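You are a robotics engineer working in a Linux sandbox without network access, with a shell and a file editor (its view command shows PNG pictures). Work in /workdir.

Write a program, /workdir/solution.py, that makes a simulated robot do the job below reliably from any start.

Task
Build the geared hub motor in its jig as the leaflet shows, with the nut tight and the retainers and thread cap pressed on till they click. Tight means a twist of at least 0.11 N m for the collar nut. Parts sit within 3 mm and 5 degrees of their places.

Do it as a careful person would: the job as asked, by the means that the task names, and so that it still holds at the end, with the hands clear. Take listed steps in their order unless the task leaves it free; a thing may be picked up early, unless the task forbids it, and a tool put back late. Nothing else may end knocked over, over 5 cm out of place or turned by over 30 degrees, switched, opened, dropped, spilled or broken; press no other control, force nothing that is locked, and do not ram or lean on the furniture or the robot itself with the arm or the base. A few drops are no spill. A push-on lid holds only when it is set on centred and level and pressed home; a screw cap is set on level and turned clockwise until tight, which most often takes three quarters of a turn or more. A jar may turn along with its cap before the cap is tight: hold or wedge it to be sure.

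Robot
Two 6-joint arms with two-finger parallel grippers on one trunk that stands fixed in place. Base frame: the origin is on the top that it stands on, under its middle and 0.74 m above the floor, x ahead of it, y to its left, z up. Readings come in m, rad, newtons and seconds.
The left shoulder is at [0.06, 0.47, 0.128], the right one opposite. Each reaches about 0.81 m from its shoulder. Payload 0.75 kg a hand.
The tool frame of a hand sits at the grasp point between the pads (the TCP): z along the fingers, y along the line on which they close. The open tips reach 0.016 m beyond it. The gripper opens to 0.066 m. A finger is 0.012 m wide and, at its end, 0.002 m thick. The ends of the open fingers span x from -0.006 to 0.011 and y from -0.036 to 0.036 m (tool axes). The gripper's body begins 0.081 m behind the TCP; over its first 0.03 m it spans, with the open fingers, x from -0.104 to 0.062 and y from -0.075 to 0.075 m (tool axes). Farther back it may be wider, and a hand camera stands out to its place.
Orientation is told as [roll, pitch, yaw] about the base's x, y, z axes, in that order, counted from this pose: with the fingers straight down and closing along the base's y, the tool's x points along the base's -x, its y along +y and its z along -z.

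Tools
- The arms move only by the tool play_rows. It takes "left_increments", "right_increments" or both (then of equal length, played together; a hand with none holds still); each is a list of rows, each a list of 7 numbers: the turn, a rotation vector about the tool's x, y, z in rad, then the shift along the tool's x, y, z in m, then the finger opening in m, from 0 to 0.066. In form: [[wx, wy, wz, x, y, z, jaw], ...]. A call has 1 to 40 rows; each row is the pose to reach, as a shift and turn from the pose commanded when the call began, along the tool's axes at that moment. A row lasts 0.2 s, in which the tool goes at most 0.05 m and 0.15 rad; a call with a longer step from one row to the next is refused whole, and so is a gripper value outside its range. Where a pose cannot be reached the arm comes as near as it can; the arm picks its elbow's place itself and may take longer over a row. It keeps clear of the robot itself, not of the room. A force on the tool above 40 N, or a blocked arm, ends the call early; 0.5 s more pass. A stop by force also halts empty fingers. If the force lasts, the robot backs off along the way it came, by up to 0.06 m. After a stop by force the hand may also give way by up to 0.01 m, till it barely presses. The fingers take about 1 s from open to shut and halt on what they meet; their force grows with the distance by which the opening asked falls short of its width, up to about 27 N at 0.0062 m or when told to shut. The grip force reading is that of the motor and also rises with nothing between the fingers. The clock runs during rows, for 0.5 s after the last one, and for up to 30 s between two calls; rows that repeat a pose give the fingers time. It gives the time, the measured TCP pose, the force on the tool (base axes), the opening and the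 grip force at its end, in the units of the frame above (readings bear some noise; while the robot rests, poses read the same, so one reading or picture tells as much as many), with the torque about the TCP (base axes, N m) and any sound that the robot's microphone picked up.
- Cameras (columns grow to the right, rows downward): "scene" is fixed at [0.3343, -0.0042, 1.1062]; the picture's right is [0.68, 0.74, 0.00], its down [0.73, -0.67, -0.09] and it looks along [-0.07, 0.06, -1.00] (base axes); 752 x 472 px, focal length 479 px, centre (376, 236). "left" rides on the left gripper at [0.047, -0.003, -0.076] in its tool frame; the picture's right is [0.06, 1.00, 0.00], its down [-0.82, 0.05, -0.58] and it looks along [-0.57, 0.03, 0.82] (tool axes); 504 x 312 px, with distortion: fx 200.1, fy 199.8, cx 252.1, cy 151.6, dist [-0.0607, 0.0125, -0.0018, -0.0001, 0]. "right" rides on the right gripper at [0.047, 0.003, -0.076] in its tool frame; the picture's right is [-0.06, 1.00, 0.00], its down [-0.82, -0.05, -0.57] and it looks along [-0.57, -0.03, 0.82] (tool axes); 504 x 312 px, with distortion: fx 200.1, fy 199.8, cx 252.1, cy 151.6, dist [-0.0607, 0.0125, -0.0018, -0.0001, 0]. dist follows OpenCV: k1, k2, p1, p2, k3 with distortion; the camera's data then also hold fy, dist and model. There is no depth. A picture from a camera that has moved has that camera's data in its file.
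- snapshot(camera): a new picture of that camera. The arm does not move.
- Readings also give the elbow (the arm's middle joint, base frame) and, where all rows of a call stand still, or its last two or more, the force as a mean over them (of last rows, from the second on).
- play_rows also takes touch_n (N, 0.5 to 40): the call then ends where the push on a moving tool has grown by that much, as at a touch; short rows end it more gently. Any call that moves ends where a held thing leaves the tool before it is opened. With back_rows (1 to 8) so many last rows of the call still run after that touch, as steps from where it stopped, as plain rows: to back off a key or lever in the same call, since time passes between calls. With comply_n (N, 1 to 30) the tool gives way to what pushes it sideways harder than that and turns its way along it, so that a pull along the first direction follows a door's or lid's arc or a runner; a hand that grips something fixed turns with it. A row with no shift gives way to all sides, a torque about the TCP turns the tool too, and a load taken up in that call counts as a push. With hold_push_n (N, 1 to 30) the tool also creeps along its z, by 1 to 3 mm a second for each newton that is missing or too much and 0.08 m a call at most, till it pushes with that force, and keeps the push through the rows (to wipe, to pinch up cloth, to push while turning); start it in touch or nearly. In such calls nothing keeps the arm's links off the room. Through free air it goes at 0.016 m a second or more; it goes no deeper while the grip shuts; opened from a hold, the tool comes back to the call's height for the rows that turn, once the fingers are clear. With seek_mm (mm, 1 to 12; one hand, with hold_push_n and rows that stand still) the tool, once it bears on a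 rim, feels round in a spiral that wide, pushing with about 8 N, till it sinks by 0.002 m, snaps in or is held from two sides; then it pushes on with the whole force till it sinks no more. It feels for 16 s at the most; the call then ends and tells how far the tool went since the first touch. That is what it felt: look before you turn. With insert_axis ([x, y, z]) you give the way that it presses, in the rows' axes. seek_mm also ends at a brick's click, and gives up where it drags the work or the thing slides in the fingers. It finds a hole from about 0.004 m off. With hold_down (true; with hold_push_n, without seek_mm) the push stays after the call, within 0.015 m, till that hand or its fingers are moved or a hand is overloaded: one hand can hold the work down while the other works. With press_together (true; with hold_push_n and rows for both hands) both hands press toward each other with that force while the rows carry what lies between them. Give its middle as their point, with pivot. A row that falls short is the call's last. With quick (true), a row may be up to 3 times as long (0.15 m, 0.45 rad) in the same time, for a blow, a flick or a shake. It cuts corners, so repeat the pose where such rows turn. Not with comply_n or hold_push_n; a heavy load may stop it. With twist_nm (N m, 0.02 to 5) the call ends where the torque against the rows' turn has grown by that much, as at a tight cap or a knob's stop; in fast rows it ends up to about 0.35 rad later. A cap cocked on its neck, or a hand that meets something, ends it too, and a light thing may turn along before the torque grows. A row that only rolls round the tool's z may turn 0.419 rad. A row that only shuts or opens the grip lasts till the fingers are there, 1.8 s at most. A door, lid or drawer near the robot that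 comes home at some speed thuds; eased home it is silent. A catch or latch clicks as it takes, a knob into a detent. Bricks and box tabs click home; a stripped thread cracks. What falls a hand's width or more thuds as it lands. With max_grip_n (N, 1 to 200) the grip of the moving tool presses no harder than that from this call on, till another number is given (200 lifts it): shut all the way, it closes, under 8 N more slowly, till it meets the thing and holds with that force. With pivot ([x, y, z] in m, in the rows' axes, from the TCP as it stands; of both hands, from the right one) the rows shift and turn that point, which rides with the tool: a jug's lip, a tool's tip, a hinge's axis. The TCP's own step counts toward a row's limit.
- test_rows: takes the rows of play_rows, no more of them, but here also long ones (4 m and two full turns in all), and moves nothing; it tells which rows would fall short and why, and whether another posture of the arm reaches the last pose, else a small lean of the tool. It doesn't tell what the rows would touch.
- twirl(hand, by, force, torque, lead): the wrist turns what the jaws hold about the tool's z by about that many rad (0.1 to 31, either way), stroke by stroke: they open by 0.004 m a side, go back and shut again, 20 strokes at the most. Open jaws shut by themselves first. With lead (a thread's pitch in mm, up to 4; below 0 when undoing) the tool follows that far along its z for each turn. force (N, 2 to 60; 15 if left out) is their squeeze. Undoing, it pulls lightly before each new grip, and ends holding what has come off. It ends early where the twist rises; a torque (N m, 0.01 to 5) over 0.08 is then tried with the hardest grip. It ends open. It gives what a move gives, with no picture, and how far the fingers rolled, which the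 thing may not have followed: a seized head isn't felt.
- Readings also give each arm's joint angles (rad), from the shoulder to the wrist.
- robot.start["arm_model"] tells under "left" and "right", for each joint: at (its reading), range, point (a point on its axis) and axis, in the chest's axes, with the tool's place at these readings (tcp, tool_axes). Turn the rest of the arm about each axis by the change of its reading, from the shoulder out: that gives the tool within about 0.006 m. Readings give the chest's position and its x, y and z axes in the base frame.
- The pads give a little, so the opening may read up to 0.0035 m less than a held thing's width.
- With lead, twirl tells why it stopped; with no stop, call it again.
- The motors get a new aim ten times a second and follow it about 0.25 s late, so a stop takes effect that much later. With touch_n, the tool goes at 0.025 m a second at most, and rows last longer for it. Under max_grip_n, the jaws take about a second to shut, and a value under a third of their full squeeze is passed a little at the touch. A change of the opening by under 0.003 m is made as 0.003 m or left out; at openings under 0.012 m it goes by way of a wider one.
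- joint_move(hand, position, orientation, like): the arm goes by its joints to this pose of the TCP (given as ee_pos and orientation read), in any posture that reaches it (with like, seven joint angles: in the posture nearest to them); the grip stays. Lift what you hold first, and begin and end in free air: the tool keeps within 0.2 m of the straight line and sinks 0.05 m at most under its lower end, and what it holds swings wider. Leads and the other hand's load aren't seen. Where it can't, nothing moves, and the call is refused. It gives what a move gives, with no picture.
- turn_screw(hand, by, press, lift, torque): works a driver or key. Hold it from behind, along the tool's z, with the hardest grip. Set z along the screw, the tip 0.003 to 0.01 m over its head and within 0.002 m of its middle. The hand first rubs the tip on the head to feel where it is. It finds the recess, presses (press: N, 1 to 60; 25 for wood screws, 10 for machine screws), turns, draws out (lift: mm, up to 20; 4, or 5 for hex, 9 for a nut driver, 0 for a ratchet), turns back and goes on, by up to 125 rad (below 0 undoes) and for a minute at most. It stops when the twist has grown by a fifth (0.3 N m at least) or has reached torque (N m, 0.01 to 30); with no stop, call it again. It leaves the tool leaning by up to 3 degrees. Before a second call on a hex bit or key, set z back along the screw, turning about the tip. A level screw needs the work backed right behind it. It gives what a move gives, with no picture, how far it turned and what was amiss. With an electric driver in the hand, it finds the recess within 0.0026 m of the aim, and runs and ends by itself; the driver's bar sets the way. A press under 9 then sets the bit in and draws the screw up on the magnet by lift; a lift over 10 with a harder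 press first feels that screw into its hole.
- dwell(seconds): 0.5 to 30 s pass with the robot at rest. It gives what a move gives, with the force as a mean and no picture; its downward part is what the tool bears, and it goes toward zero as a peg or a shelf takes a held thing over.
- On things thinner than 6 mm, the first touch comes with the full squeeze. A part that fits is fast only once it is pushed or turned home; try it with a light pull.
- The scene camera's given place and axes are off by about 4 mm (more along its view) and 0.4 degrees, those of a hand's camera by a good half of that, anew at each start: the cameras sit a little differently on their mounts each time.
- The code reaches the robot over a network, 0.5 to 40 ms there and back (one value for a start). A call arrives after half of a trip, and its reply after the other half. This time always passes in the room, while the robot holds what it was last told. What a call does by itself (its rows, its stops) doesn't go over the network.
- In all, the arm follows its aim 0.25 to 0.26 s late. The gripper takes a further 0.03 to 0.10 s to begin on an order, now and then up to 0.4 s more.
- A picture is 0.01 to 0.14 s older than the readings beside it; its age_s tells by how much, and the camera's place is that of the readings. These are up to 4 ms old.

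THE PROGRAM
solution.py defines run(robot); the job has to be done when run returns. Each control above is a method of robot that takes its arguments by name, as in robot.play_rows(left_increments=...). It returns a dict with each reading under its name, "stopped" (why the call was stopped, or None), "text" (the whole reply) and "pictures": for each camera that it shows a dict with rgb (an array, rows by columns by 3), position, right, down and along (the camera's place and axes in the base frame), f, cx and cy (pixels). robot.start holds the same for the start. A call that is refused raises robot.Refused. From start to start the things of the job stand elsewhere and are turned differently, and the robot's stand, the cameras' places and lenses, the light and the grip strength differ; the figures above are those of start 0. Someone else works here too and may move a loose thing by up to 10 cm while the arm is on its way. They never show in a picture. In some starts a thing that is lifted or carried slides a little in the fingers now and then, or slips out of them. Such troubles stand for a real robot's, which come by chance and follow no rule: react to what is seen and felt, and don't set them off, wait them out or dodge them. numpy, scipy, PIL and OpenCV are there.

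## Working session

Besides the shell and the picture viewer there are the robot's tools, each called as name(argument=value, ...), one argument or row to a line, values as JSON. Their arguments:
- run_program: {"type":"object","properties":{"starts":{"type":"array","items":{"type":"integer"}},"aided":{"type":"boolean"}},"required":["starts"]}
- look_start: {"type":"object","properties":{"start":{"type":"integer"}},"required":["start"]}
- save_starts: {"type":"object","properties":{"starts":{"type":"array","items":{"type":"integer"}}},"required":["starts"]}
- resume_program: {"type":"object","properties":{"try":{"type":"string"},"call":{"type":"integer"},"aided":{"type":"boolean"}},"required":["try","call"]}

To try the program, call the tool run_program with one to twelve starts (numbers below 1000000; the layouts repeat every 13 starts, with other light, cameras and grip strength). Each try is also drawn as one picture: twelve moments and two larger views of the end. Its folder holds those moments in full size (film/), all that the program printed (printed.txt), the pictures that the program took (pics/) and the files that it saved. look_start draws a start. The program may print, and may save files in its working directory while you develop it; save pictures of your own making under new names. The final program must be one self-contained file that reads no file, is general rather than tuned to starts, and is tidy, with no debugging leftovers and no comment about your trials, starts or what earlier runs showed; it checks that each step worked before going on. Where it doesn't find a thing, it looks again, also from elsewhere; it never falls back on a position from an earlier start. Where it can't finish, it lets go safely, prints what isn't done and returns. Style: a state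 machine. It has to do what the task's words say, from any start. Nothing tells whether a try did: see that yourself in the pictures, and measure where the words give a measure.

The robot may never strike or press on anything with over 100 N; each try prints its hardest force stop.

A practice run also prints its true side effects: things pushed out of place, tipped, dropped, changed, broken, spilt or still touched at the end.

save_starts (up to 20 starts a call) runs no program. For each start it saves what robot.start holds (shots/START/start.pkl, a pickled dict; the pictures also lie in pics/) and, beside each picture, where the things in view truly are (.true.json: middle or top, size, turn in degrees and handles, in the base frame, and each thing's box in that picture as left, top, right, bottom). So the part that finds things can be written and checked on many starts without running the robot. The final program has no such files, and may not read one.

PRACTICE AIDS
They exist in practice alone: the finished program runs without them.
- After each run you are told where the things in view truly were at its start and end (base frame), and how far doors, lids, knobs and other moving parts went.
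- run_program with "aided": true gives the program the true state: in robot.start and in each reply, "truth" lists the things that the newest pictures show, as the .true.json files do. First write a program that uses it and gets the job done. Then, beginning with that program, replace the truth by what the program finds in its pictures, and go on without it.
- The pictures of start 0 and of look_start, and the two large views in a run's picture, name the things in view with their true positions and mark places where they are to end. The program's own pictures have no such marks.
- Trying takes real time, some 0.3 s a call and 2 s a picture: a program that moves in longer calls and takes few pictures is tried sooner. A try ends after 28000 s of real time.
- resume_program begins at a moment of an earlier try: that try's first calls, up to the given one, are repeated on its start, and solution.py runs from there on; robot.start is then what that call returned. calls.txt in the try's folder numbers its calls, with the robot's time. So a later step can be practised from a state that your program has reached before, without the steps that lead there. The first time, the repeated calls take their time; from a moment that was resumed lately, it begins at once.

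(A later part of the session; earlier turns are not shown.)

resume_program(
  try="016_start0",
  call=150,
)

```text
start 0: the program ran to its end; ended at 341 s after 82 calls; force stops 1, the hardest at 47 N; side effects: none; picture: runs/021_start0/film.png
truly, at the start (base frame, m): drive cover middle [0.31, -0.119, 0.009], turned 90.0 degrees; sealed bearing middle [0.157, -0.111, 0.005], turned 121.0 degrees; long axle middle [0.065, -0.235, 0.101], turned 90.0 degrees; planet carrier middle [0.295, -0.278, 0.019], turned 61.0 degrees; planet gear middle [0.158, -0.186, 0.006], turned 77.0 degrees; planet gear middle [0.198, -0.254, 0.006], turned 71.0 degrees; planet gear middle [0.101, -0.345, 0.006], turned 58.0 degrees; rotor bell middle [0.065, -0.15, 0.034], turned 90.0 degrees; small stator middle [0.3, 0.19, 0.019], turned 85.0 degrees; hub shell middle [0.013, 0.153, 0.046], turned 70.0 degrees; top cover middle [0.309, 0.307, 0.008], turned 93.0 degrees; sealed bearing middle [0.178, 0.17, 0.005], turned 122.0 degrees; dust seal middle [0.206, 0.344, 0.005], turned 107.0 degrees; brass spacer middle [0.208, 0.233, 0.007], turned 60.0 degrees; thick washer middle [0.2, 0.425, 0.016], turned 90.0 degrees; gear retainer middle [0.272, 0.124, 0.005], turned 80.0 degrees
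truly, at the end (base frame, m): drive cover middle [0.17, 0.041, 0.049], turned 105.0 degrees; long axle middle [0.17, 0.04, 0.105], turned 89.0 degrees; planet carrier middle [0.17, 0.04, 0.082], turned -72.0 degrees; planet gear middle [0.164, 0.011, 0.079], turned -72.0 degrees; planet gear middle [0.199, 0.05, 0.079], turned -36.0 degrees; planet gear middle [0.101, -0.345, 0.006], turned 58.0 degrees; rotor bell middle [0.065, -0.15, 0.034], turned 90.0 degrees; small stator middle [0.3, 0.19, 0.019], turned 85.0 degrees; hub shell middle [0.013, 0.153, 0.046], turned 70.0 degrees; top cover middle [0.309, 0.307, 0.008], turned 93.0 degrees; sealed bearing middle [0.178, 0.17, 0.005], turned 122.0 degrees; dust seal middle [0.206, 0.344, 0.005], turned 107.0 degrees; brass spacer middle [0.208, 0.233, 0.007], turned 60.0 degrees; thick washer middle [0.2, 0.425, 0.016], turned 90.0 degrees; gear retainer middle [0.272, 0.124, 0.005], turned 80.0 degrees; gear retainer middle [0.232, 0.178, 0.005], turned 99.0 degrees
checkpoint carrier call 183
 line 1258, in run
    C.pick(p,arm,a1,lean,side); C.put(p,arm,seat,.092,a2,over=3*MM); C.release(p,arm,.035); p.fitted=True
    ~~~~~~^^^^^^^^^^^^^^^^^^^^
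  File "solution.py", line 1095, in pick
    arm.line(goal, 0.006); self.miss(arm, goal, 'grasp')
    ~~~~~~~~^^^^^^^^^^^^^
  File "solution.py", line 822, in line
    self.follow(path[1:], learn)
    ~~~~~~~~~~~^^^^^^^^^^^^^^^^^
  File "solution.py", line 1226, in follow
    _follow(self, path, learn)
    ~~~~~~~^^^^^^^^^^^^^^^^^^^
  File "solution.py", line 811, in follow
    self.play(aims)
    ~~~~~~~~~^^^^^^
  File "solution.py", line 802, in play
    raise Setback(f"the {self.hand} arm was stopped: {self.reply['stopped']}")
<run_path>.Setback: the right arm was stopped: stopped in row 3 (right hand): the force on the tool passed its limit at 47 N (the readings are from after the stop); the commanded pose is now the measured one

calls 232
```

```bash
cd /workdir && ls && wc -l src/* exp/*
```

```text
build.py
cam.py
dev.py
devlib.py
exp
fing.py
fing2.py
fit1.py
kin.py
lib0.py
mv.py
pics
prof.py
prof2.py
prof3.py
refine.py
runs
sfm.py
shots
solution.py
src
start0
t1.py
t2.py
t3.py
t4.py
t5.py
t6.py
t7.py
t8.py
t9.py
tools.py
v
  149 src/10_geometry.py
  215 src/20_model.py
  142 src/30_edges.py
  101 src/35_shapes.py
   65 src/40_space.py
  238 src/50_arm.py
   17 exp/common.py
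   38 exp/e1.py
   17 exp/e10.py
   30 exp/e11.py
   10 exp/e2.py
    9 exp/e3.py
   13 exp/e4.py
   15 exp/e5.py
    8 exp/e6.py
   26 exp/e7.py
   17 exp/e8.py
   25 exp/e9.py
  274 exp/hand.py
 1409 total
```

```bash
cd /workdir && cat src/10_geometry.py src/20_model.py
```

```text
import copy

import cv2
import numpy as np
from scipy.spatial.transform import Rotation

MM = 1e-3
DEG = np.pi / 180
UP = np.array([0.0, 0.0, 1.0])
HANDS = ("left", "right")
JOINTS = [0, 1, 3, 4, 5, 6]
FINGERS_DOWN = np.diag([-1.0, 1.0, -1.0])


# ---------------------------------------------------------------- geometry

def turn(vector):
    """Rotation matrix of a rotation vector."""
    return cv2.Rodrigues(np.asarray(vector, float).reshape(3, 1))[0]


def turn_of(matrix):
    """Rotation vector of a rotation matrix."""
    return Rotation.from_matrix(matrix).as_rotvec()


def unit(vector):
    return vector / np.linalg.norm(vector, axis=-1, keepdims=True)


def wrap(angle, period=2 * np.pi):
    return (angle + period / 2) % period - period / 2


def heading(angle):
    return np.array([np.cos(angle), np.sin(angle), 0.0])


def at_height(point, z):
    return np.array([point[0], point[1], z])


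def attitude(azimuth, lean=0.0):
    """Tool axes with the camera facing azimuth; a positive lean tips the fingers that way."""
    return turn(UP * azimuth) @ turn([0, -lean, 0]) @ FINGERS_DOWN


def azimuth_of(pose):
    return np.arctan2(pose.R[1, 1], pose.R[0, 1]) - np.pi / 2


def raised(pose, by):
    return pose.moved(UP * by)


class Pose:
    """A rigid frame: origin p, axes in the columns of R."""

    def __init__(self, p=(0, 0, 0), R=None):
        self.p = np.array(p, float)
        self.R = np.eye(3) if R is None else np.array(R, float)

    def __matmul__(self, other):
        return Pose(self.p + self.R @ other.p, self.R @ other.R)

    def inverse(self):
        return Pose(-self.R.T @ self.p, self.R.T)

    def apply(self, points):
        return np.asarray(points) @ self.R.T + self.p

    def local(self, points):
        return (np.asarray(points) - self.p) @ self.R

    def moved(self, step):
        """Shifted by step[:3] and turned about its origin by step[3:], in the outer axes."""
        return Pose(self.p + step[:3], turn(step[3:6]) @ self.R if len(step) > 3 else self.R)

    def minus(self, other):
        """The step that takes the other pose to this one."""
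        return np.r_[self.p - other.p, turn_of(self.R @ other.R.T)]


def slopes(function, size, step=1e-5):
    """Value and Jacobian of a vector function at zero."""
    value = function(np.zeros(size))
    return value, np.stack([(function(e * step) - value) / step for e in np.eye(size)], -1)


class View:
    """A picture with its lens and the camera's pose (axes: right, down, along)."""

    def __init__(self, picture):
        self.rgb = np.ascontiguousarray(picture["rgb"])
        self.focal = np.array([picture["f"], picture.get("fy", picture["f"])])
        self.centre = np.array([picture["cx"], picture["cy"]])
        self.dist = np.array(picture.get("dist", np.zeros(5)), float)
        left, _, right = np.linalg.svd(np.array([picture[k] for k in ("right", "down", "along")]).T)
        self.read = Pose(picture["position"], left @ right)
        self.pose = self.read
        self.blurred = None
        self.covered = np.zeros(self.rgb.shape[:2], np.uint8)

    def smooth(self):
        if self.blurred is None:
            self.blurred = cv2.GaussianBlur(self.rgb.astype(np.float32), (0, 0), 0.6)
        return self.blurred

    def bend(self, x, y):
        k1, k2, p1, p2, k3 = self.dist.tolist()
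        r2 = np.minimum(x * x + y * y, 3.0)
        gain = 1 + r2 * (k1 + r2 * (k2 + r2 * k3))
        return (x * gain + 2 * p1 * x * y + p2 * (r2 + 2 * x * x),
                y * gain + p1 * (r2 + 2 * y * y) + 2 * p2 * x * y)

    def pixels(self, points):
        local = self.pose.local(points)
        depth = np.maximum(local[..., 2], 1e-4)
        return np.stack(self.bend(local[..., 0] / depth, local[..., 1] / depth), -1) * self.focal + self.centre

    def rays(self, pixels):
        """Directions of pixels in the camera's own axes, with unit depth."""
        seen = (np.asarray(pixels, float) - self.centre) / self.focal
        flat = seen.copy()
        for _ in range(10):
            flat += seen - np.stack(self.bend(flat[..., 0], flat[..., 1]), -1)
        return np.concatenate([flat, np.ones_like(flat[..., :1])], -1)

    def on_level(self, pixels, z):
        rays = self.rays(pixels) @ self.pose.R.T
        return self.pose.p + rays * ((z - self.pose.p[2]) / rays[..., 2:])

    def sees(self, points, margin=3):
        """Which of the points lie in the picture and clear of the fingers."""
        pixels = np.rint(self.pixels(points)).astype(int)
        inside = np.clip(pixels, margin, np.array(self.covered.shape[::-1]) - 1 - margin)
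        return (pixels == inside).all(-1) & (self.covered[inside[..., 1], inside[..., 0]] == 0)


def sample(image, pixels, mode=cv2.INTER_LINEAR):
    """Image values at an array of pixel positions."""
    grid = np.asarray(pixels, np.float32)
    flat = grid.reshape(-1, grid.shape[-2], 2)
    return cv2.remap(image, flat, None, mode).reshape(grid.shape[:-1] + image.shape[2:])


def level_grid(low, high, pitch, z):
    xs, ys = np.arange(low[0], high[0], pitch), np.arange(low[1], high[1], pitch)
    return np.stack(np.broadcast_arrays(xs[:, None], ys[None], z), -1)


# ---------------------------------------------------------------- arm model and self-calibration

CAMERA_ON_HAND = np.array([0.047, 0.0, -0.076])
LINK_MASSES = (0.8, 0.32, 0.4, 0.12, 0.55)
ERROR_SPREAD = np.r_[np.array([0.6, 0.6, 0.6, 3, 3, 4]) * DEG,   # joint offsets
                     np.array([0.08, 0.15, 0.3]) * DEG,          # bending per N m
                     [2 * MM] * 3, [0.3 * DEG] * 2,              # place of the arm's foot
                     [1 * MM] * 2,                               # link lengths
                     [4 * MM] * 3, [0.3 * DEG] * 3]              # camera mount
READING_NOISE = np.r_[[0.2 * MM] * 3, [0.05 * DEG] * 3]
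FEATURE_NOISE = 0.6 / 200
MAP_PITCH = 0.8 * MM
BENCH_LOW, BENCH_HIGH = np.array([-0.10, -0.56]), np.array([0.43, 0.56])


class ArmModel:
    """Kinematics of one arm, and the errors that lie between its readings and its true pose."""

    def __init__(self, start, hand):
        model = start["arm_model"][hand]
        chest = np.array(start["chest position"])
        left, _, right = np.linalg.svd(np.array(model["tool_axes"]).T)
        self.home = np.array(model["at"])[JOINTS]
        self.limits = np.array(model["range"])[JOINTS]
        self.points = np.array(model["point"])[JOINTS] + chest
        self.axes = unit(np.array(model["axis"])[JOINTS])
        self.tool = Pose(np.array(model["tcp"]) + chest, left @ right)
        self.errors = np.zeros(len(ERROR_SPREAD))
        self.certainty = np.diag(ERROR_SPREAD ** -2.0)
        self.mount = Pose(CAMERA_ON_HAND)
        self.fingers = Pose()

    def chain(self, q):
        """Tool pose, joint points and joint axes."""
        frame, points, axes = Pose(), [], []
        for point, axis, angle in zip(self.points, self.axes, q - self.home):
            points.append(frame.apply(point))
            axes.append(frame.R @ axis)
            R = turn(axis * angle)
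            frame = frame @ Pose(point - R @ point, R)
        return frame @ self.tool, np.array(points), np.array(axes)

    def forward(self, q):
        return self.chain(q)[0]

    def jacobian(self, q, point=None):
        tool, points, axes = self.chain(q)
        return np.vstack([np.cross(axes, (tool.p if point is None else point) - points).T, axes.T])

    def solve(self, goal, q, forward=None):
        """Joint angles near q that give the goal, and the distance that remains."""
        q = np.array(q, float)
        for _ in range(50):
            gap = goal.minus((forward or self.forward)(q))
            if np.abs(gap).max() < 2e-6:
                break
            J = self.jacobian(q)
            step = np.linalg.solve(J.T @ J + 1e-6 * np.eye(6), J.T @ gap)
            q += step * min(1.0, 0.3 / np.abs(step).max())
        return q, np.abs(gap).max()

    def weight_torques(self, q):
        """The torque that the arm's own weight puts on each joint."""
        tool, points, axes = self.chain(q)
        centres = np.vstack([(points[1:5] + points[2:6]) / 2, tool.apply([-0.012, 0, -0.09])])
        levers = np.triu(np.ones((6, 5)), -1)[..., None] * (centres - points[:, None]) * np.array(LINK_MASSES)[:, None]
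        moments = 9.81 * levers.sum(1)
        return moments[:, 0] * axes[:, 1] - moments[:, 1] * axes[:, 0]

    def true_tool(self, q, errors=None):
        e = self.errors if errors is None else errors
        bent = q + e[:6]
        bent[[1, 2, 4]] += e[6:9] * self.weight_torques(q)[[1, 2, 4]]
        tool, points, _ = self.chain(bent)
        tool.p += e[14] * unit(points[2] - points[1]) + e[15] * unit(points[4] - points[2])
        tip = turn([e[12], e[13], 0])
        return Pose(points[0] - tip @ points[0] + e[9:12], tip) @ tool

    def true_camera(self, q, errors=None):
        e = self.errors if errors is None else errors
        return self.true_tool(q, e) @ self.mount.moved(e[16:22])

    def true_hand(self, q):
        """True pose of the grasp point between the finger pads."""
        return self.true_camera(q) @ self.fingers


def bench_mask(rgb):
    """Pixels that show the green bench top."""
    red, green, blue = cv2.split(cv2.GaussianBlur(rgb, (0, 0), 1).astype(np.float32) + 1)
    mask = ((green > 1.1 * red) & (green > 1.03 * blue) & (green > 60)).astype(np.uint8)
    return cv2.erode(cv2.morphologyEx(mask, cv2.MORPH_CLOSE, np.ones((3, 3))), np.ones((7, 7)))


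def bench_features(view):
    """Stains on the bench top: their rays in the view and their descriptors seen from above."""
    foot = view.pose.p[:2]
    reach = min(0.36, 2.0 * view.pose.p[2])
    low, high = np.maximum(foot - reach, BENCH_LOW), np.minimum(foot + reach, BENCH_HIGH)
    grid = level_grid(low, high, MAP_PITCH, 0.0).astype(np.float32)
    pixels = view.pixels(grid)
    shade = sample(np.log(view.rgb[..., 1].astype(np.float32) + 5), pixels, cv2.INTER_CUBIC)
    mask = sample(bench_mask(view.rgb), pixels, cv2.INTER_NEAREST)
    mask = (mask * (np.linalg.norm(grid[..., :2] - foot, axis=-1) < reach)).astype(np.float32)
    ground = cv2.GaussianBlur(shade * mask, (0, 0), 10) / (cv2.GaussianBlur(mask, (0, 0), 10) + 1e-4)
    image = np.clip(128 + 400 * cv2.GaussianBlur((shade - ground) * mask, (0, 0), 1.2), 0, 255).astype(np.uint8)
    sift = cv2.SIFT_create(contrastThreshold=0.02)
    found = {k.pt: k for k in sift.detect(image, cv2.erode(mask.astype(np.uint8), np.ones((7, 7)))) if k.size < 18}
    keys = sorted(found.values(), key=lambda k: -k.response)[:350]
    if not keys:
        return np.zeros((0, 3)), np.zeros((0, 128), np.float32)
    for key in keys:
        key.angle = 0
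    keys, descriptors = sift.compute(image, keys)
    flat = low + (np.array([k.pt[::-1] for k in keys]) - 0.25) * MAP_PITCH
    local = view.pose.local(np.c_[flat, np.zeros(len(flat))])
    return local / local[:, 2:], descriptors


def on_bench(pose, rays):
    rays = rays @ pose.R.T
    return pose.p - rays * (pose.p[2] / rays[:, 2:])


def match_features(a, b, radius):
    """Index pairs of the stains that two views share."""
    if min(len(a.stains), len(b.stains)) < 8:
        return [], []
    here, there = (on_bench(v.pose, v.stains)[:, :2] for v in (a, b))
    unlike = (a.looks ** 2).sum(1)[:, None] + (b.looks ** 2).sum(1) - 2 * a.looks @ b.looks.T
    unlike[np.linalg.norm(here[:, None] - there, axis=-1) > radius] = np.inf
    best = unlike.argmin(1)
    i = np.flatnonzero((unlike.argmin(0)[best] == np.arange(len(best))) & (unlike.min(1) < 230 ** 2))
    if len(i) < 9:
        return [], []
    _, inliers = cv2.findHomography(here[i] / MM, there[best[i]] / MM, cv2.RANSAC, 1.2)
    i = i[inliers[:, 0] > 0] if inliers is not None and inliers.sum() >= 9 else i[:0]
    return i, best[i]


class BenchMap:
    """The bench top's stains; views that share them give true camera poses and the arms' errors."""

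    def __init__(self, models):
        self.models = models
        self.views = []

    def calibrate(self, views):
        """Adjust all survey views and both arm models together."""
        for radius in (0.06, 0.004):
            for view in views:
                view.stains, view.looks = bench_features(view)
            links = [(a, b, *match_features(a, b, radius)) for n, a in enumerate(views) for b in views[:n]]
            links = [link for link in links if len(link[2])]
            result = self.adjust(views, links, (8, 8, 4, 2, 1, 1, 1), keep=radius < 0.01)
        self.views = list(views)
        return result

    def locate(self, view):
        """Refine a new view's pose on the map, and the model of its arm with it."""
        view.stains, view.looks = bench_features(view)
        links = [(old, view, *match_features(old, view, 0.006)) for old in self.views]
        links = sorted((link for link in links if len(link[2])), key=lambda link: -len(link[2]))[:4]
        return self.adjust([view], links, (3, 1, 1), keep=True) if links else (0, 0.0)

    def adjust(self, views, links, scales, keep):
        hands = sorted({view.hand for view in views})
        count = len(ERROR_SPREAD)
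        slots = {id(view): np.arange(6) + 6 * n for n, view in enumerate(views)}
        slots.update({hand: np.arange(count) + 6 * len(views) + count * n for n, hand in enumerate(hands)})
        size = 6 * len(views) + count * len(hands)
        errors = {hand: self.models[hand].errors.copy() for hand in hands}
        misses = np.zeros(0)
        for scale in scales:
            normal, pull, misses = np.zeros((size, size)), np.zeros(size), [np.zeros(0)]

            def add(index, J, value, weight):
                normal[np.ix_(index, index)] += J.T @ (J * weight[:, None])
                pull[index] -= J.T @ (weight * value)

            for hand in hands:
                model = self.models[hand]
                normal[np.ix_(slots[hand], slots[hand])] += model.certainty
                pull[slots[hand]] -= model.certainty @ (errors[hand] - model.errors)
            for view in views:
                model, e = self.models[view.hand], errors[view.hand]
                gap, J = slopes(lambda d: view.pose.minus(model.true_camera(view.q, e + d)), count)
                add(np.r_[slots[id(view)], slots[view.hand]], np.c_[np.eye(6), J], gap, READING_NOISE ** -2.0)
            for a, b, i, j in links:
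                def transfer(d):
                    seen = b.pose.moved(d[6:]).local(on_bench(a.pose.moved(d[:6]), a.stains[i]))
                    return (seen[:, :2] / seen[:, 2:] - b.stains[j, :2]).ravel()

                gap, J = slopes(transfer, 12)
                miss = np.linalg.norm(gap.reshape(-1, 2), axis=1) / FEATURE_NOISE
                weight = np.repeat(FEATURE_NOISE ** -2 / (1 + (miss / scale) ** 2), 2)
                misses.append(miss)
                if id(a) in slots:
                    add(np.r_[slots[id(a)], slots[id(b)]], J, gap, weight)
                else:
                    add(slots[id(b)], J[:, 6:], gap, weight)
            step = np.linalg.solve(normal, pull)
            for view in views:
                view.pose = view.pose.moved(step[slots[id(view)]])
            for hand in hands:
                errors[hand] += step[slots[hand]]
        if keep:
            spread = np.linalg.inv(normal)
            for hand in hands:
                self.models[hand].errors = errors[hand]
                self.models[hand].certainty = np.linalg.inv(spread[np.ix_(slots[hand], slots[hand])])
        misses = np.concatenate(misses)
        return len(misses), np.median(misses) if len(misses) else 0.0
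```

```bash
cd /workdir && cat src/30_edges.py src/35_shapes.py src/40_space.py
```

```text
# ---------------------------------------------------------------- fitting outlines to pictures

EDGE_STEP = 0.25
EDGE_NOISE = 0.35


class Outline:
    """Points on a body's edges, their tangents, and the change of colour towards the tangent's right."""

    def __init__(self, points, tangents, contrasts):
        self.points = np.asarray(points, float)
        self.tangents = np.broadcast_to(tangents, self.points.shape)
        self.contrasts = np.broadcast_to(contrasts, self.points.shape)

    def only(self, keep):
        return Outline(self.points[keep], self.tangents[keep], self.contrasts[keep])

    @staticmethod
    def join(outlines):
        return Outline(*(np.vstack([getattr(o, name) for o in outlines])
                         for name in ("points", "tangents", "contrasts")))

    def project(self, view, pose):
        """Pixels and unit normals in a view."""
        pixels = view.pixels(pose.apply(self.points))
        along = unit(view.pixels(pose.apply(self.points + 1e-5 * self.tangents)) - pixels + 1e-12)
        return pixels, np.c_[-along[:, 1], along[:, 0]]


def segment(start, end, count, contrast):
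    start, end = np.asarray(start, float), np.asarray(end, float)
    return Outline(np.linspace(start, end, count), unit(end - start), contrast)


def edge_strengths(view, pixels, normals, contrasts, reach):
    """Offsets along the normals and the strength of the expected edge at each; no contrast means any edge."""
    offsets = np.arange(-reach - 0.75, reach + 0.76, EDGE_STEP)
    lines = pixels[:, None] + offsets[:, None] * normals[:, None]
    aside = 0.8 * np.c_[normals[:, 1], -normals[:, 0]][:, None]
    colours = sum(sample(view.smooth(), lines + k * aside, cv2.INTER_CUBIC) for k in (-1, 0, 1)) / 3
    change = colours[:, 4:] - colours[:, :-4]
    expected = (change * contrasts[:, None]).sum(-1)
    return offsets[2:-2], np.where(contrasts.any(-1)[:, None], expected, np.linalg.norm(change, axis=-1) / 3 ** 0.5)


def find_edges(view, pixels, normals, contrasts, reach):
    """The best edge near each pixel and a weight for it."""
    offsets, strength = edge_strengths(view, pixels, normals, contrasts, reach)
    middle = strength[:, 1:-1]
    peaks = (middle >= strength[:, :-2]) & (middle > strength[:, 2:])
    merit = peaks * np.maximum(middle, 0) * np.exp(-0.7 * (offsets[1:-1] / reach) ** 2)
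    rows, best = np.arange(len(pixels)), merit.argmax(1) + 1
    before, peak, after = (strength[rows, best + k] for k in (-1, 0, 1))
    shift = offsets[best] + EDGE_STEP * np.clip(0.5 * (before - after) / (before - 2 * peak + after - 1e-9), -1, 1)
    weight = (merit.max(1) > 0) * np.clip((peak - 3) / 9, 0, 1)
    return pixels + shift[:, None] * normals, weight


class Fit:
    """A body's pose fitted to edges. The columns of freedom are its likely steps away from the guess."""

    def __init__(self, views, outline_of, guess, freedom, reaches=(3, 2, 1.5, 1.5)):
        amounts = np.zeros(freedom.shape[1])
        self.support, self.count = 0.0, 0
        for reach in reaches:
            pose = guess.moved(freedom @ amounts)
            seen = []
            for view in views:
                outline = outline_of(view, pose)
                if len(outline.points):
                    pixels, normals = outline.project(view, pose)
                    seen.append((view, outline.points, normals,
                                 *find_edges(view, pixels, normals, outline.contrasts, reach)))
            if not seen:
                break
            weight = np.concatenate([entry[4] for entry in seen])

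            def misses(step):
                trial = guess.moved(freedom @ (amounts + step))
                return np.concatenate([((view.pixels(trial.apply(points)) - found) * normals).sum(1)
                                       for view, points, normals, found, _ in seen])

            miss, J = slopes(misses, len(amounts), 1e-3)
            step = np.zeros(len(amounts))
            for scale in np.geomspace(reach, 0.3 * reach, 5):
                trust = weight / (1 + ((miss + J @ step) / scale) ** 2) ** 2 / EDGE_NOISE ** 2 / 4
                normal = J.T @ (J * trust[:, None]) + np.eye(len(amounts))
                step = -np.linalg.solve(normal, J.T @ (trust * miss) + amounts)
            amounts = amounts + step
            self.count = len(miss)
            self.support = np.mean(weight * (np.abs(miss + J @ step) < 0.6))
        self.pose = guess.moved(freedom @ amounts)


def freedom(shift, twist=(0, 0, 0), axes=np.eye(3), lever=(0, 0, 0)):
    """Likely shifts along and turns about the given axes, as steps of a pose that lies a lever off the pivot."""
    steps = np.kron(np.eye(2), axes) * np.r_[shift, twist]
    steps[:3] += np.cross(steps[3:].T, lever).T
    return steps[:, steps.any(0)]


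FINGER_EDGES = np.array([[[14.22, 12.04, -8], [9.89, 3.34, 13]],
                         [[7, 0, 15.9], [1.5, 0, 15.7]],
                         [[-1.34, 0.23, 13], [-13.44, 3.57, -20]]]) * MM


FINGER_BLOCKS = np.array([[[9.3, 0, 16], [9.3, 2.2, 16], [0, 0, 16], [0, 2.2, 16],
                           [20, 5, -40], [20, 24, -40], [-22, 5, -42], [-22, 24, -42]],
                          [[24, 6, -37], [24, 25, -37], [27, 7, -50], [27, 26, -50],
                           [18, 7, -68], [18, 27, -68], [-24, 6, -56], [-24, 26, -56]]]) * MM


def cover_fingers(view, hand, width):
    """Mark the pixels that the fingers hide."""
    for block in FINGER_BLOCKS:
        for side in (-1, 1):
            corners = (block + [0, width / 2, 0]) * [1, side, 1]
            points = np.linspace(corners[:, None], corners, 8).reshape(-1, 3)
            pixels = np.clip(view.pixels(hand.apply(points)), -900, 1400)
            cv2.fillConvexPoly(view.covered, cv2.convexHull(np.int32(np.rint(pixels))), 1)
    view.covered = cv2.dilate(view.covered, np.ones((5, 5), np.uint8))


def finger_outline(width):
    edges = []
    for side in (-1, 1):
        for ends, count in zip(FINGER_EDGES, (20, 8, 24)):
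            start, end = ((ends + [0, width / 2, 0]) * [1, side, 1])[::side]
            edges.append(segment(start, end, count, [0, 1, 0]))
    return Outline.join(edges)


def find_fingers(views, mount, width):
    """The hand's pose in its camera's axes, from the open fingers' outline in the mean of some views."""
    mean = copy.copy(views[0])
    mean.rgb, mean.blurred = np.mean([view.rgb for view in views], 0), None
    mean.pose = Pose(CAMERA_ON_HAND + [0, mount.p[1], 0], mount.R)
    outline = finger_outline(width)
    fit = Fit([mean], lambda view, pose: outline, Pose(), freedom([3 * MM] * 3, [0.3 * DEG] * 3), (14, 7, 3, 1.5, 1.5))
    return mean.pose.inverse() @ fit.pose, fit.support


# ---------------------------------------------------------------- the parts' shapes (mm, from the middle of the underside)

ANY = np.zeros(3)
LIGHT = np.array([1, 1, 1]) / 3
PALE = np.array([0.6, 0, 0.4])
RED = np.array([0.7, -0.5, -0.2])
YELLOW = np.array([0.6, 0.1, -0.7])
BLUE = np.array([-0.2, -0.5, 0.7])


def circle(radius, z, inside, centre=(0, 0)):
    """A level circle; inside is the colour that grows across it towards its middle."""
    angles = np.linspace(0, 2 * np.pi, 24 if radius < 8.1 else 48 if radius < 25 else 90, endpoint=False)
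    out = np.c_[np.cos(angles), np.sin(angles), 0 * angles]
    return Outline((radius * out + [*centre, z]) * MM, np.cross(UP, out), -inside)


def polygon(sides, across, z, inside):
    """A level regular polygon with one flat facing x."""
    corners = [heading((2 * n - 1) * np.pi / sides) * across / 2 / np.cos(np.pi / sides) + UP * z
               for n in range(sides + 1)]
    return Outline.join([segment((0.85 * a + 0.15 * b) * MM, (0.15 * a + 0.85 * b) * MM, 7, -inside)
                         for a, b in zip(corners, corners[1:])])


class Shape:
    """Tubes (bore, radius, bottom, top) that make up a body, its edges, and flanks that show as a silhouette."""

    def __init__(self, tubes, edges, flanks=()):
        self.tubes = np.array(tubes, float) * MM
        self.edges, self.flanks = Outline.join(edges), flanks
        self.radius, self.height = self.tubes[:, 1].max(), self.tubes[:, 3].max()

    def hides(self, points, eye):
        """Which of the points lie behind the body; all in the body's own axes."""
        steps = np.geomspace(0.7 * MM, 2 * self.radius + self.height, 60)[:, None, None]
        way = points + steps * unit(eye - points)
        r, z = np.linalg.norm(way[..., :2], axis=-1)[..., None], way[..., 2:]
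        bore, radius, bottom, top = (self.tubes + np.array([1, -1, 1, -1]) * 0.2 * MM).T
        return ((r > bore) & (r < radius) & (z > bottom) & (z < top)).any((0, 2))

    def outline(self, view, pose):
        eye = pose.local(view.pose.p)
        pieces = [self.edges]
        for radius, bottom, top, inside, *centre in self.flanks:
            middle = np.array([*(centre or (0, 0)), 0]) * MM
            gap = (eye - middle)[:2]
            if np.linalg.norm(gap) > 2 * radius * MM:
                for side in (-1, 1):
                    foot = middle + radius * MM * heading(
                        np.arctan2(gap[1], gap[0]) + side * np.arccos(radius * MM / np.linalg.norm(gap)))
                    ends = [foot + UP * bottom * MM, foot + UP * top * MM][::side]
                    pieces.append(segment(*ends, int(np.clip((top - bottom) / 1.5, 4, 30)), -inside))
        outline = Outline.join(pieces)
        outline = outline.only(view.sees(pose.apply(outline.points)))
        return outline.only(~self.hides(outline.points, eye))


PIN_CIRCLE, PIN_TOP = 30.0, 29.0
PINS = [PIN_CIRCLE * heading(n * 120 * DEG)[:2] for n in range(3)]

SHAPES = {
    "jig": Shape([(48, 65.4, 32, 40), (57.4, 65.4, 40, 44), (0, 13.5, 8, 37.5)],
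                 [circle(48, 39.9, -YELLOW), circle(48, 32, -YELLOW), circle(65.4, 43.6, YELLOW), circle(65.4, 32.2, YELLOW),
                  polygon(4, 27.1, 37.5, LIGHT), polygon(4, 14.9, 37.5, -LIGHT)]),
    "drive cover": Shape([(9, 57, 0, 5), (9, 50.8, 5, 9.8), (16.1, 20.5, 9.8, 18)],
                         [circle(57, 4.5, PALE), circle(50.8, 9.6, ANY), circle(9, 9.8, -PALE), circle(20.5, 17.7, ANY)]),
    "bearing": Shape([(6.2, 16, 0, 10)],
                     [circle(9.2, 10, -RED), circle(12.8, 10, RED), circle(15.7, 9.8, PALE)]),
    "axle": Shape([(0, 6, 0, 186), (0, 8.5, 48, 51)],
                  [circle(8.4, 50.7, -LIGHT), circle(8.4, 48.3, -LIGHT)],
                  [(5.9, 30, 45, ANY), (5.9, 55, 105, ANY), (5.9, 107, 157, ANY), (5.9, 160, 183, ANY)]),
    "carrier": Shape([(6.1, 42, 0, 10), (6.1, 8, 10, 38)],
                     [circle(41.9, 9.4, ANY), circle(18.8, 10, -LIGHT), circle(20.2, 10, LIGHT), circle(6.1, 38, -LIGHT)]
                     + [circle(3.7, PIN_TOP - 1, LIGHT, pin) for pin in PINS],
                     [(3.8, 13, 26, ANY, *pin) for pin in PINS]),
    "gear": Shape([(4, 17, 0, 12)],
                  [circle(7.2, 12, LIGHT), circle(9.4, 12, -LIGHT), circle(4.3, 11.7, -LIGHT), circle(16.6, 12, PALE)]),
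    "retainer": Shape([(0, 7, 0, 9)],
                      [circle(6.9, 8.5, RED), circle(6.9, 0.4, RED)], [(7, 1, 8, RED)]),
    "bell": Shape([(8.8, 45, 22, 26.5), (38.7, 45, 26.5, 51)],
                  [circle(44.8, 50.6, YELLOW), circle(8.8, 26.5, -YELLOW), circle(38.7, 26.5, YELLOW), circle(44.8, 22.3, YELLOW)]),
    "stator": Shape([(6.1, 37.5, 2, 20), (6.1, 13, 0, 38)],
                    [circle(12.3, 38, LIGHT), circle(6.5, 37.8, -LIGHT), circle(37.4, 20, -LIGHT), circle(37.4, 2, -LIGHT)]),
    "shell": Shape([(52, 57, 0, 91), (57, 67, 79, 82), (57, 67, 9, 12)],
                   [circle(67, 82, -LIGHT), circle(67, 9, -LIGHT), circle(57, 90.7, ANY), circle(52.3, 90.7, ANY), circle(52, 0, LIGHT)]),
    "top cover": Shape([(13.7, 57, 0, 6), (16, 21, 6, 16)],
                       [circle(56.8, 5.7, BLUE), circle(20.8, 15.8, ANY), circle(13.7, 5.8, -BLUE)]),
    "seal": Shape([(6, 18, 0, 9)],
                  [circle(17.9, 8.6, -LIGHT), circle(17.9, 0.3, -LIGHT), circle(6.2, 8.6, ANY)], [(18, 1, 8, -LIGHT)]),
    "spacer": Shape([(6.2, 10, 0, 14)],
                    [circle(9.8, 13.8, YELLOW), circle(6.5, 13.6, -YELLOW)], [(10, 1, 12, YELLOW)]),
    "washer": Shape([(6.9, 15, 0, 4)],
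                    [circle(14.8, 3.8, ANY), circle(7, 3.9, -LIGHT)]),
    "nut": Shape([(5.5, 9.5, 0, 12)],
                 [polygon(6, 19, 12, PALE), polygon(6, 11, 12, -PALE)]),
    "cap": Shape([(0, 9, 0, 14)],
                 [circle(8.9, 13.4, YELLOW), circle(8.9, 0.4, YELLOW)], [(9, 1, 13, YELLOW)]),
}


# ---------------------------------------------------------------- free space

TIP = np.array([4.5, 0, 16]) * MM
FINGER_SECTIONS = np.array([[16, 0, 9, 0, 2], [0, -6, 12.5, 1.5, 8.7], [-20, -13.4, 17, 3.6, 17],
                            [-40, -22, 25, 5, 24], [-52, -25, 27, 6, 26], [-72, -20, 18, 7, 27]])
HAND_BOXES = [(-21, 18, 77, -96, -72), (18, 38, 10, -92, -82), (38, 63, 14, -94, -70), (-38, -21, 40, -94, -84),
              (-108, -84, 25, -125, -92), (-84, -62, 25, -138, -99), (-62, -25, 25, -132, -108)]
FIXED_POSTS = np.array([[0, 0, 0.05, 0.062], [0, 0, 0.034, 0.11], [-0.012, 0, 0.03, 0.2], [-0.05, 0, 0.045, 1.0],
                        [0.06, 0.47, 0.085, 0.19], [0.06, -0.47, 0.085, 0.19],
                        [-0.2, -0.14, 0.12, 0.2], [-0.2, 0, 0.12, 0.2], [-0.2, 0.14, 0.12, 0.2]])


def box_points(x0, x1, half, z0, z1):
    axes = [np.linspace(a, b, int((b - a) / 8) + 2) for a, b in ((x0, x1), (-half, half))]
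    return np.stack(np.meshgrid(*axes, [z0, z1]), -1).reshape(-1, 3)


def finger_points():
    heights = np.r_[np.arange(16, -20, -4), np.arange(-20, -73, -8)]
    sections = np.array([np.interp(-heights, -FINGER_SECTIONS[:, 0], column) for column in FINGER_SECTIONS.T]).T
    return np.array([[x, y, z] for z, x0, x1, y0, y1 in sections for x in np.linspace(x0, x1, 5) for y in (y0, y1)])


FINGER_POINTS = finger_points() * MM
BODY_POINTS = np.vstack([box_points(*box) for box in HAND_BOXES]) * MM
WRIST_POINTS = np.linspace([0, 0, -0.128], [0, 0, -0.2], 4)


def balls(points, radius):
    return np.c_[points, np.full(len(points), radius)]


def hand_balls(width):
    """The hand as balls (x, y, z, radius) in its own axes."""
    finger = FINGER_POINTS + [0, width / 2, 0]
    return np.vstack([balls(finger, 0), balls(finger * [1, -1, 1], 0), balls(BODY_POINTS, 3 * MM),
                      balls(WRIST_POINTS, 0.036)])


def load_balls(shape, pose):
    """A held part as balls."""
    points = [[*radius * heading(angle)[:2], z] for _, radius, bottom, top in shape.tubes
              for z in np.linspace(bottom, top, int((top - bottom) / 0.012) + 2)
              for angle in np.linspace(0, 2 * np.pi, int(radius / 0.0015) + 4, endpoint=False)]
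    return balls(pose.apply(points), 0)


def gaps(cloud, pose, posts):
    """For each ball that rides on a pose, its gap to the bench or the nearest upright post (x, y, radius, top)."""
    x, y, z = pose.apply(cloud[:, :3]).T.astype(np.float32)
    reach = np.hypot(x - pose.p[0], y - pose.p[1]).max() + 0.04
    least = z
    for px, py, radius, top in posts.tolist():
        if top > z.min() - 0.06 and np.hypot(px - pose.p[0], py - pose.p[1]) < reach + radius:
            aside, above = np.hypot(x - px, y - py) - radius, z - top
            least = np.minimum(least, np.where((aside > 0) & (above > 0), np.hypot(aside, above), np.maximum(aside, above)))
    return least - cloud[:, 3]


def hand_at(point, azimuth, lean):
    """The hand's pose with the middle between its fingertips at a point."""
    R = attitude(azimuth, lean)
    return Pose(point - R @ TIP, R)
```

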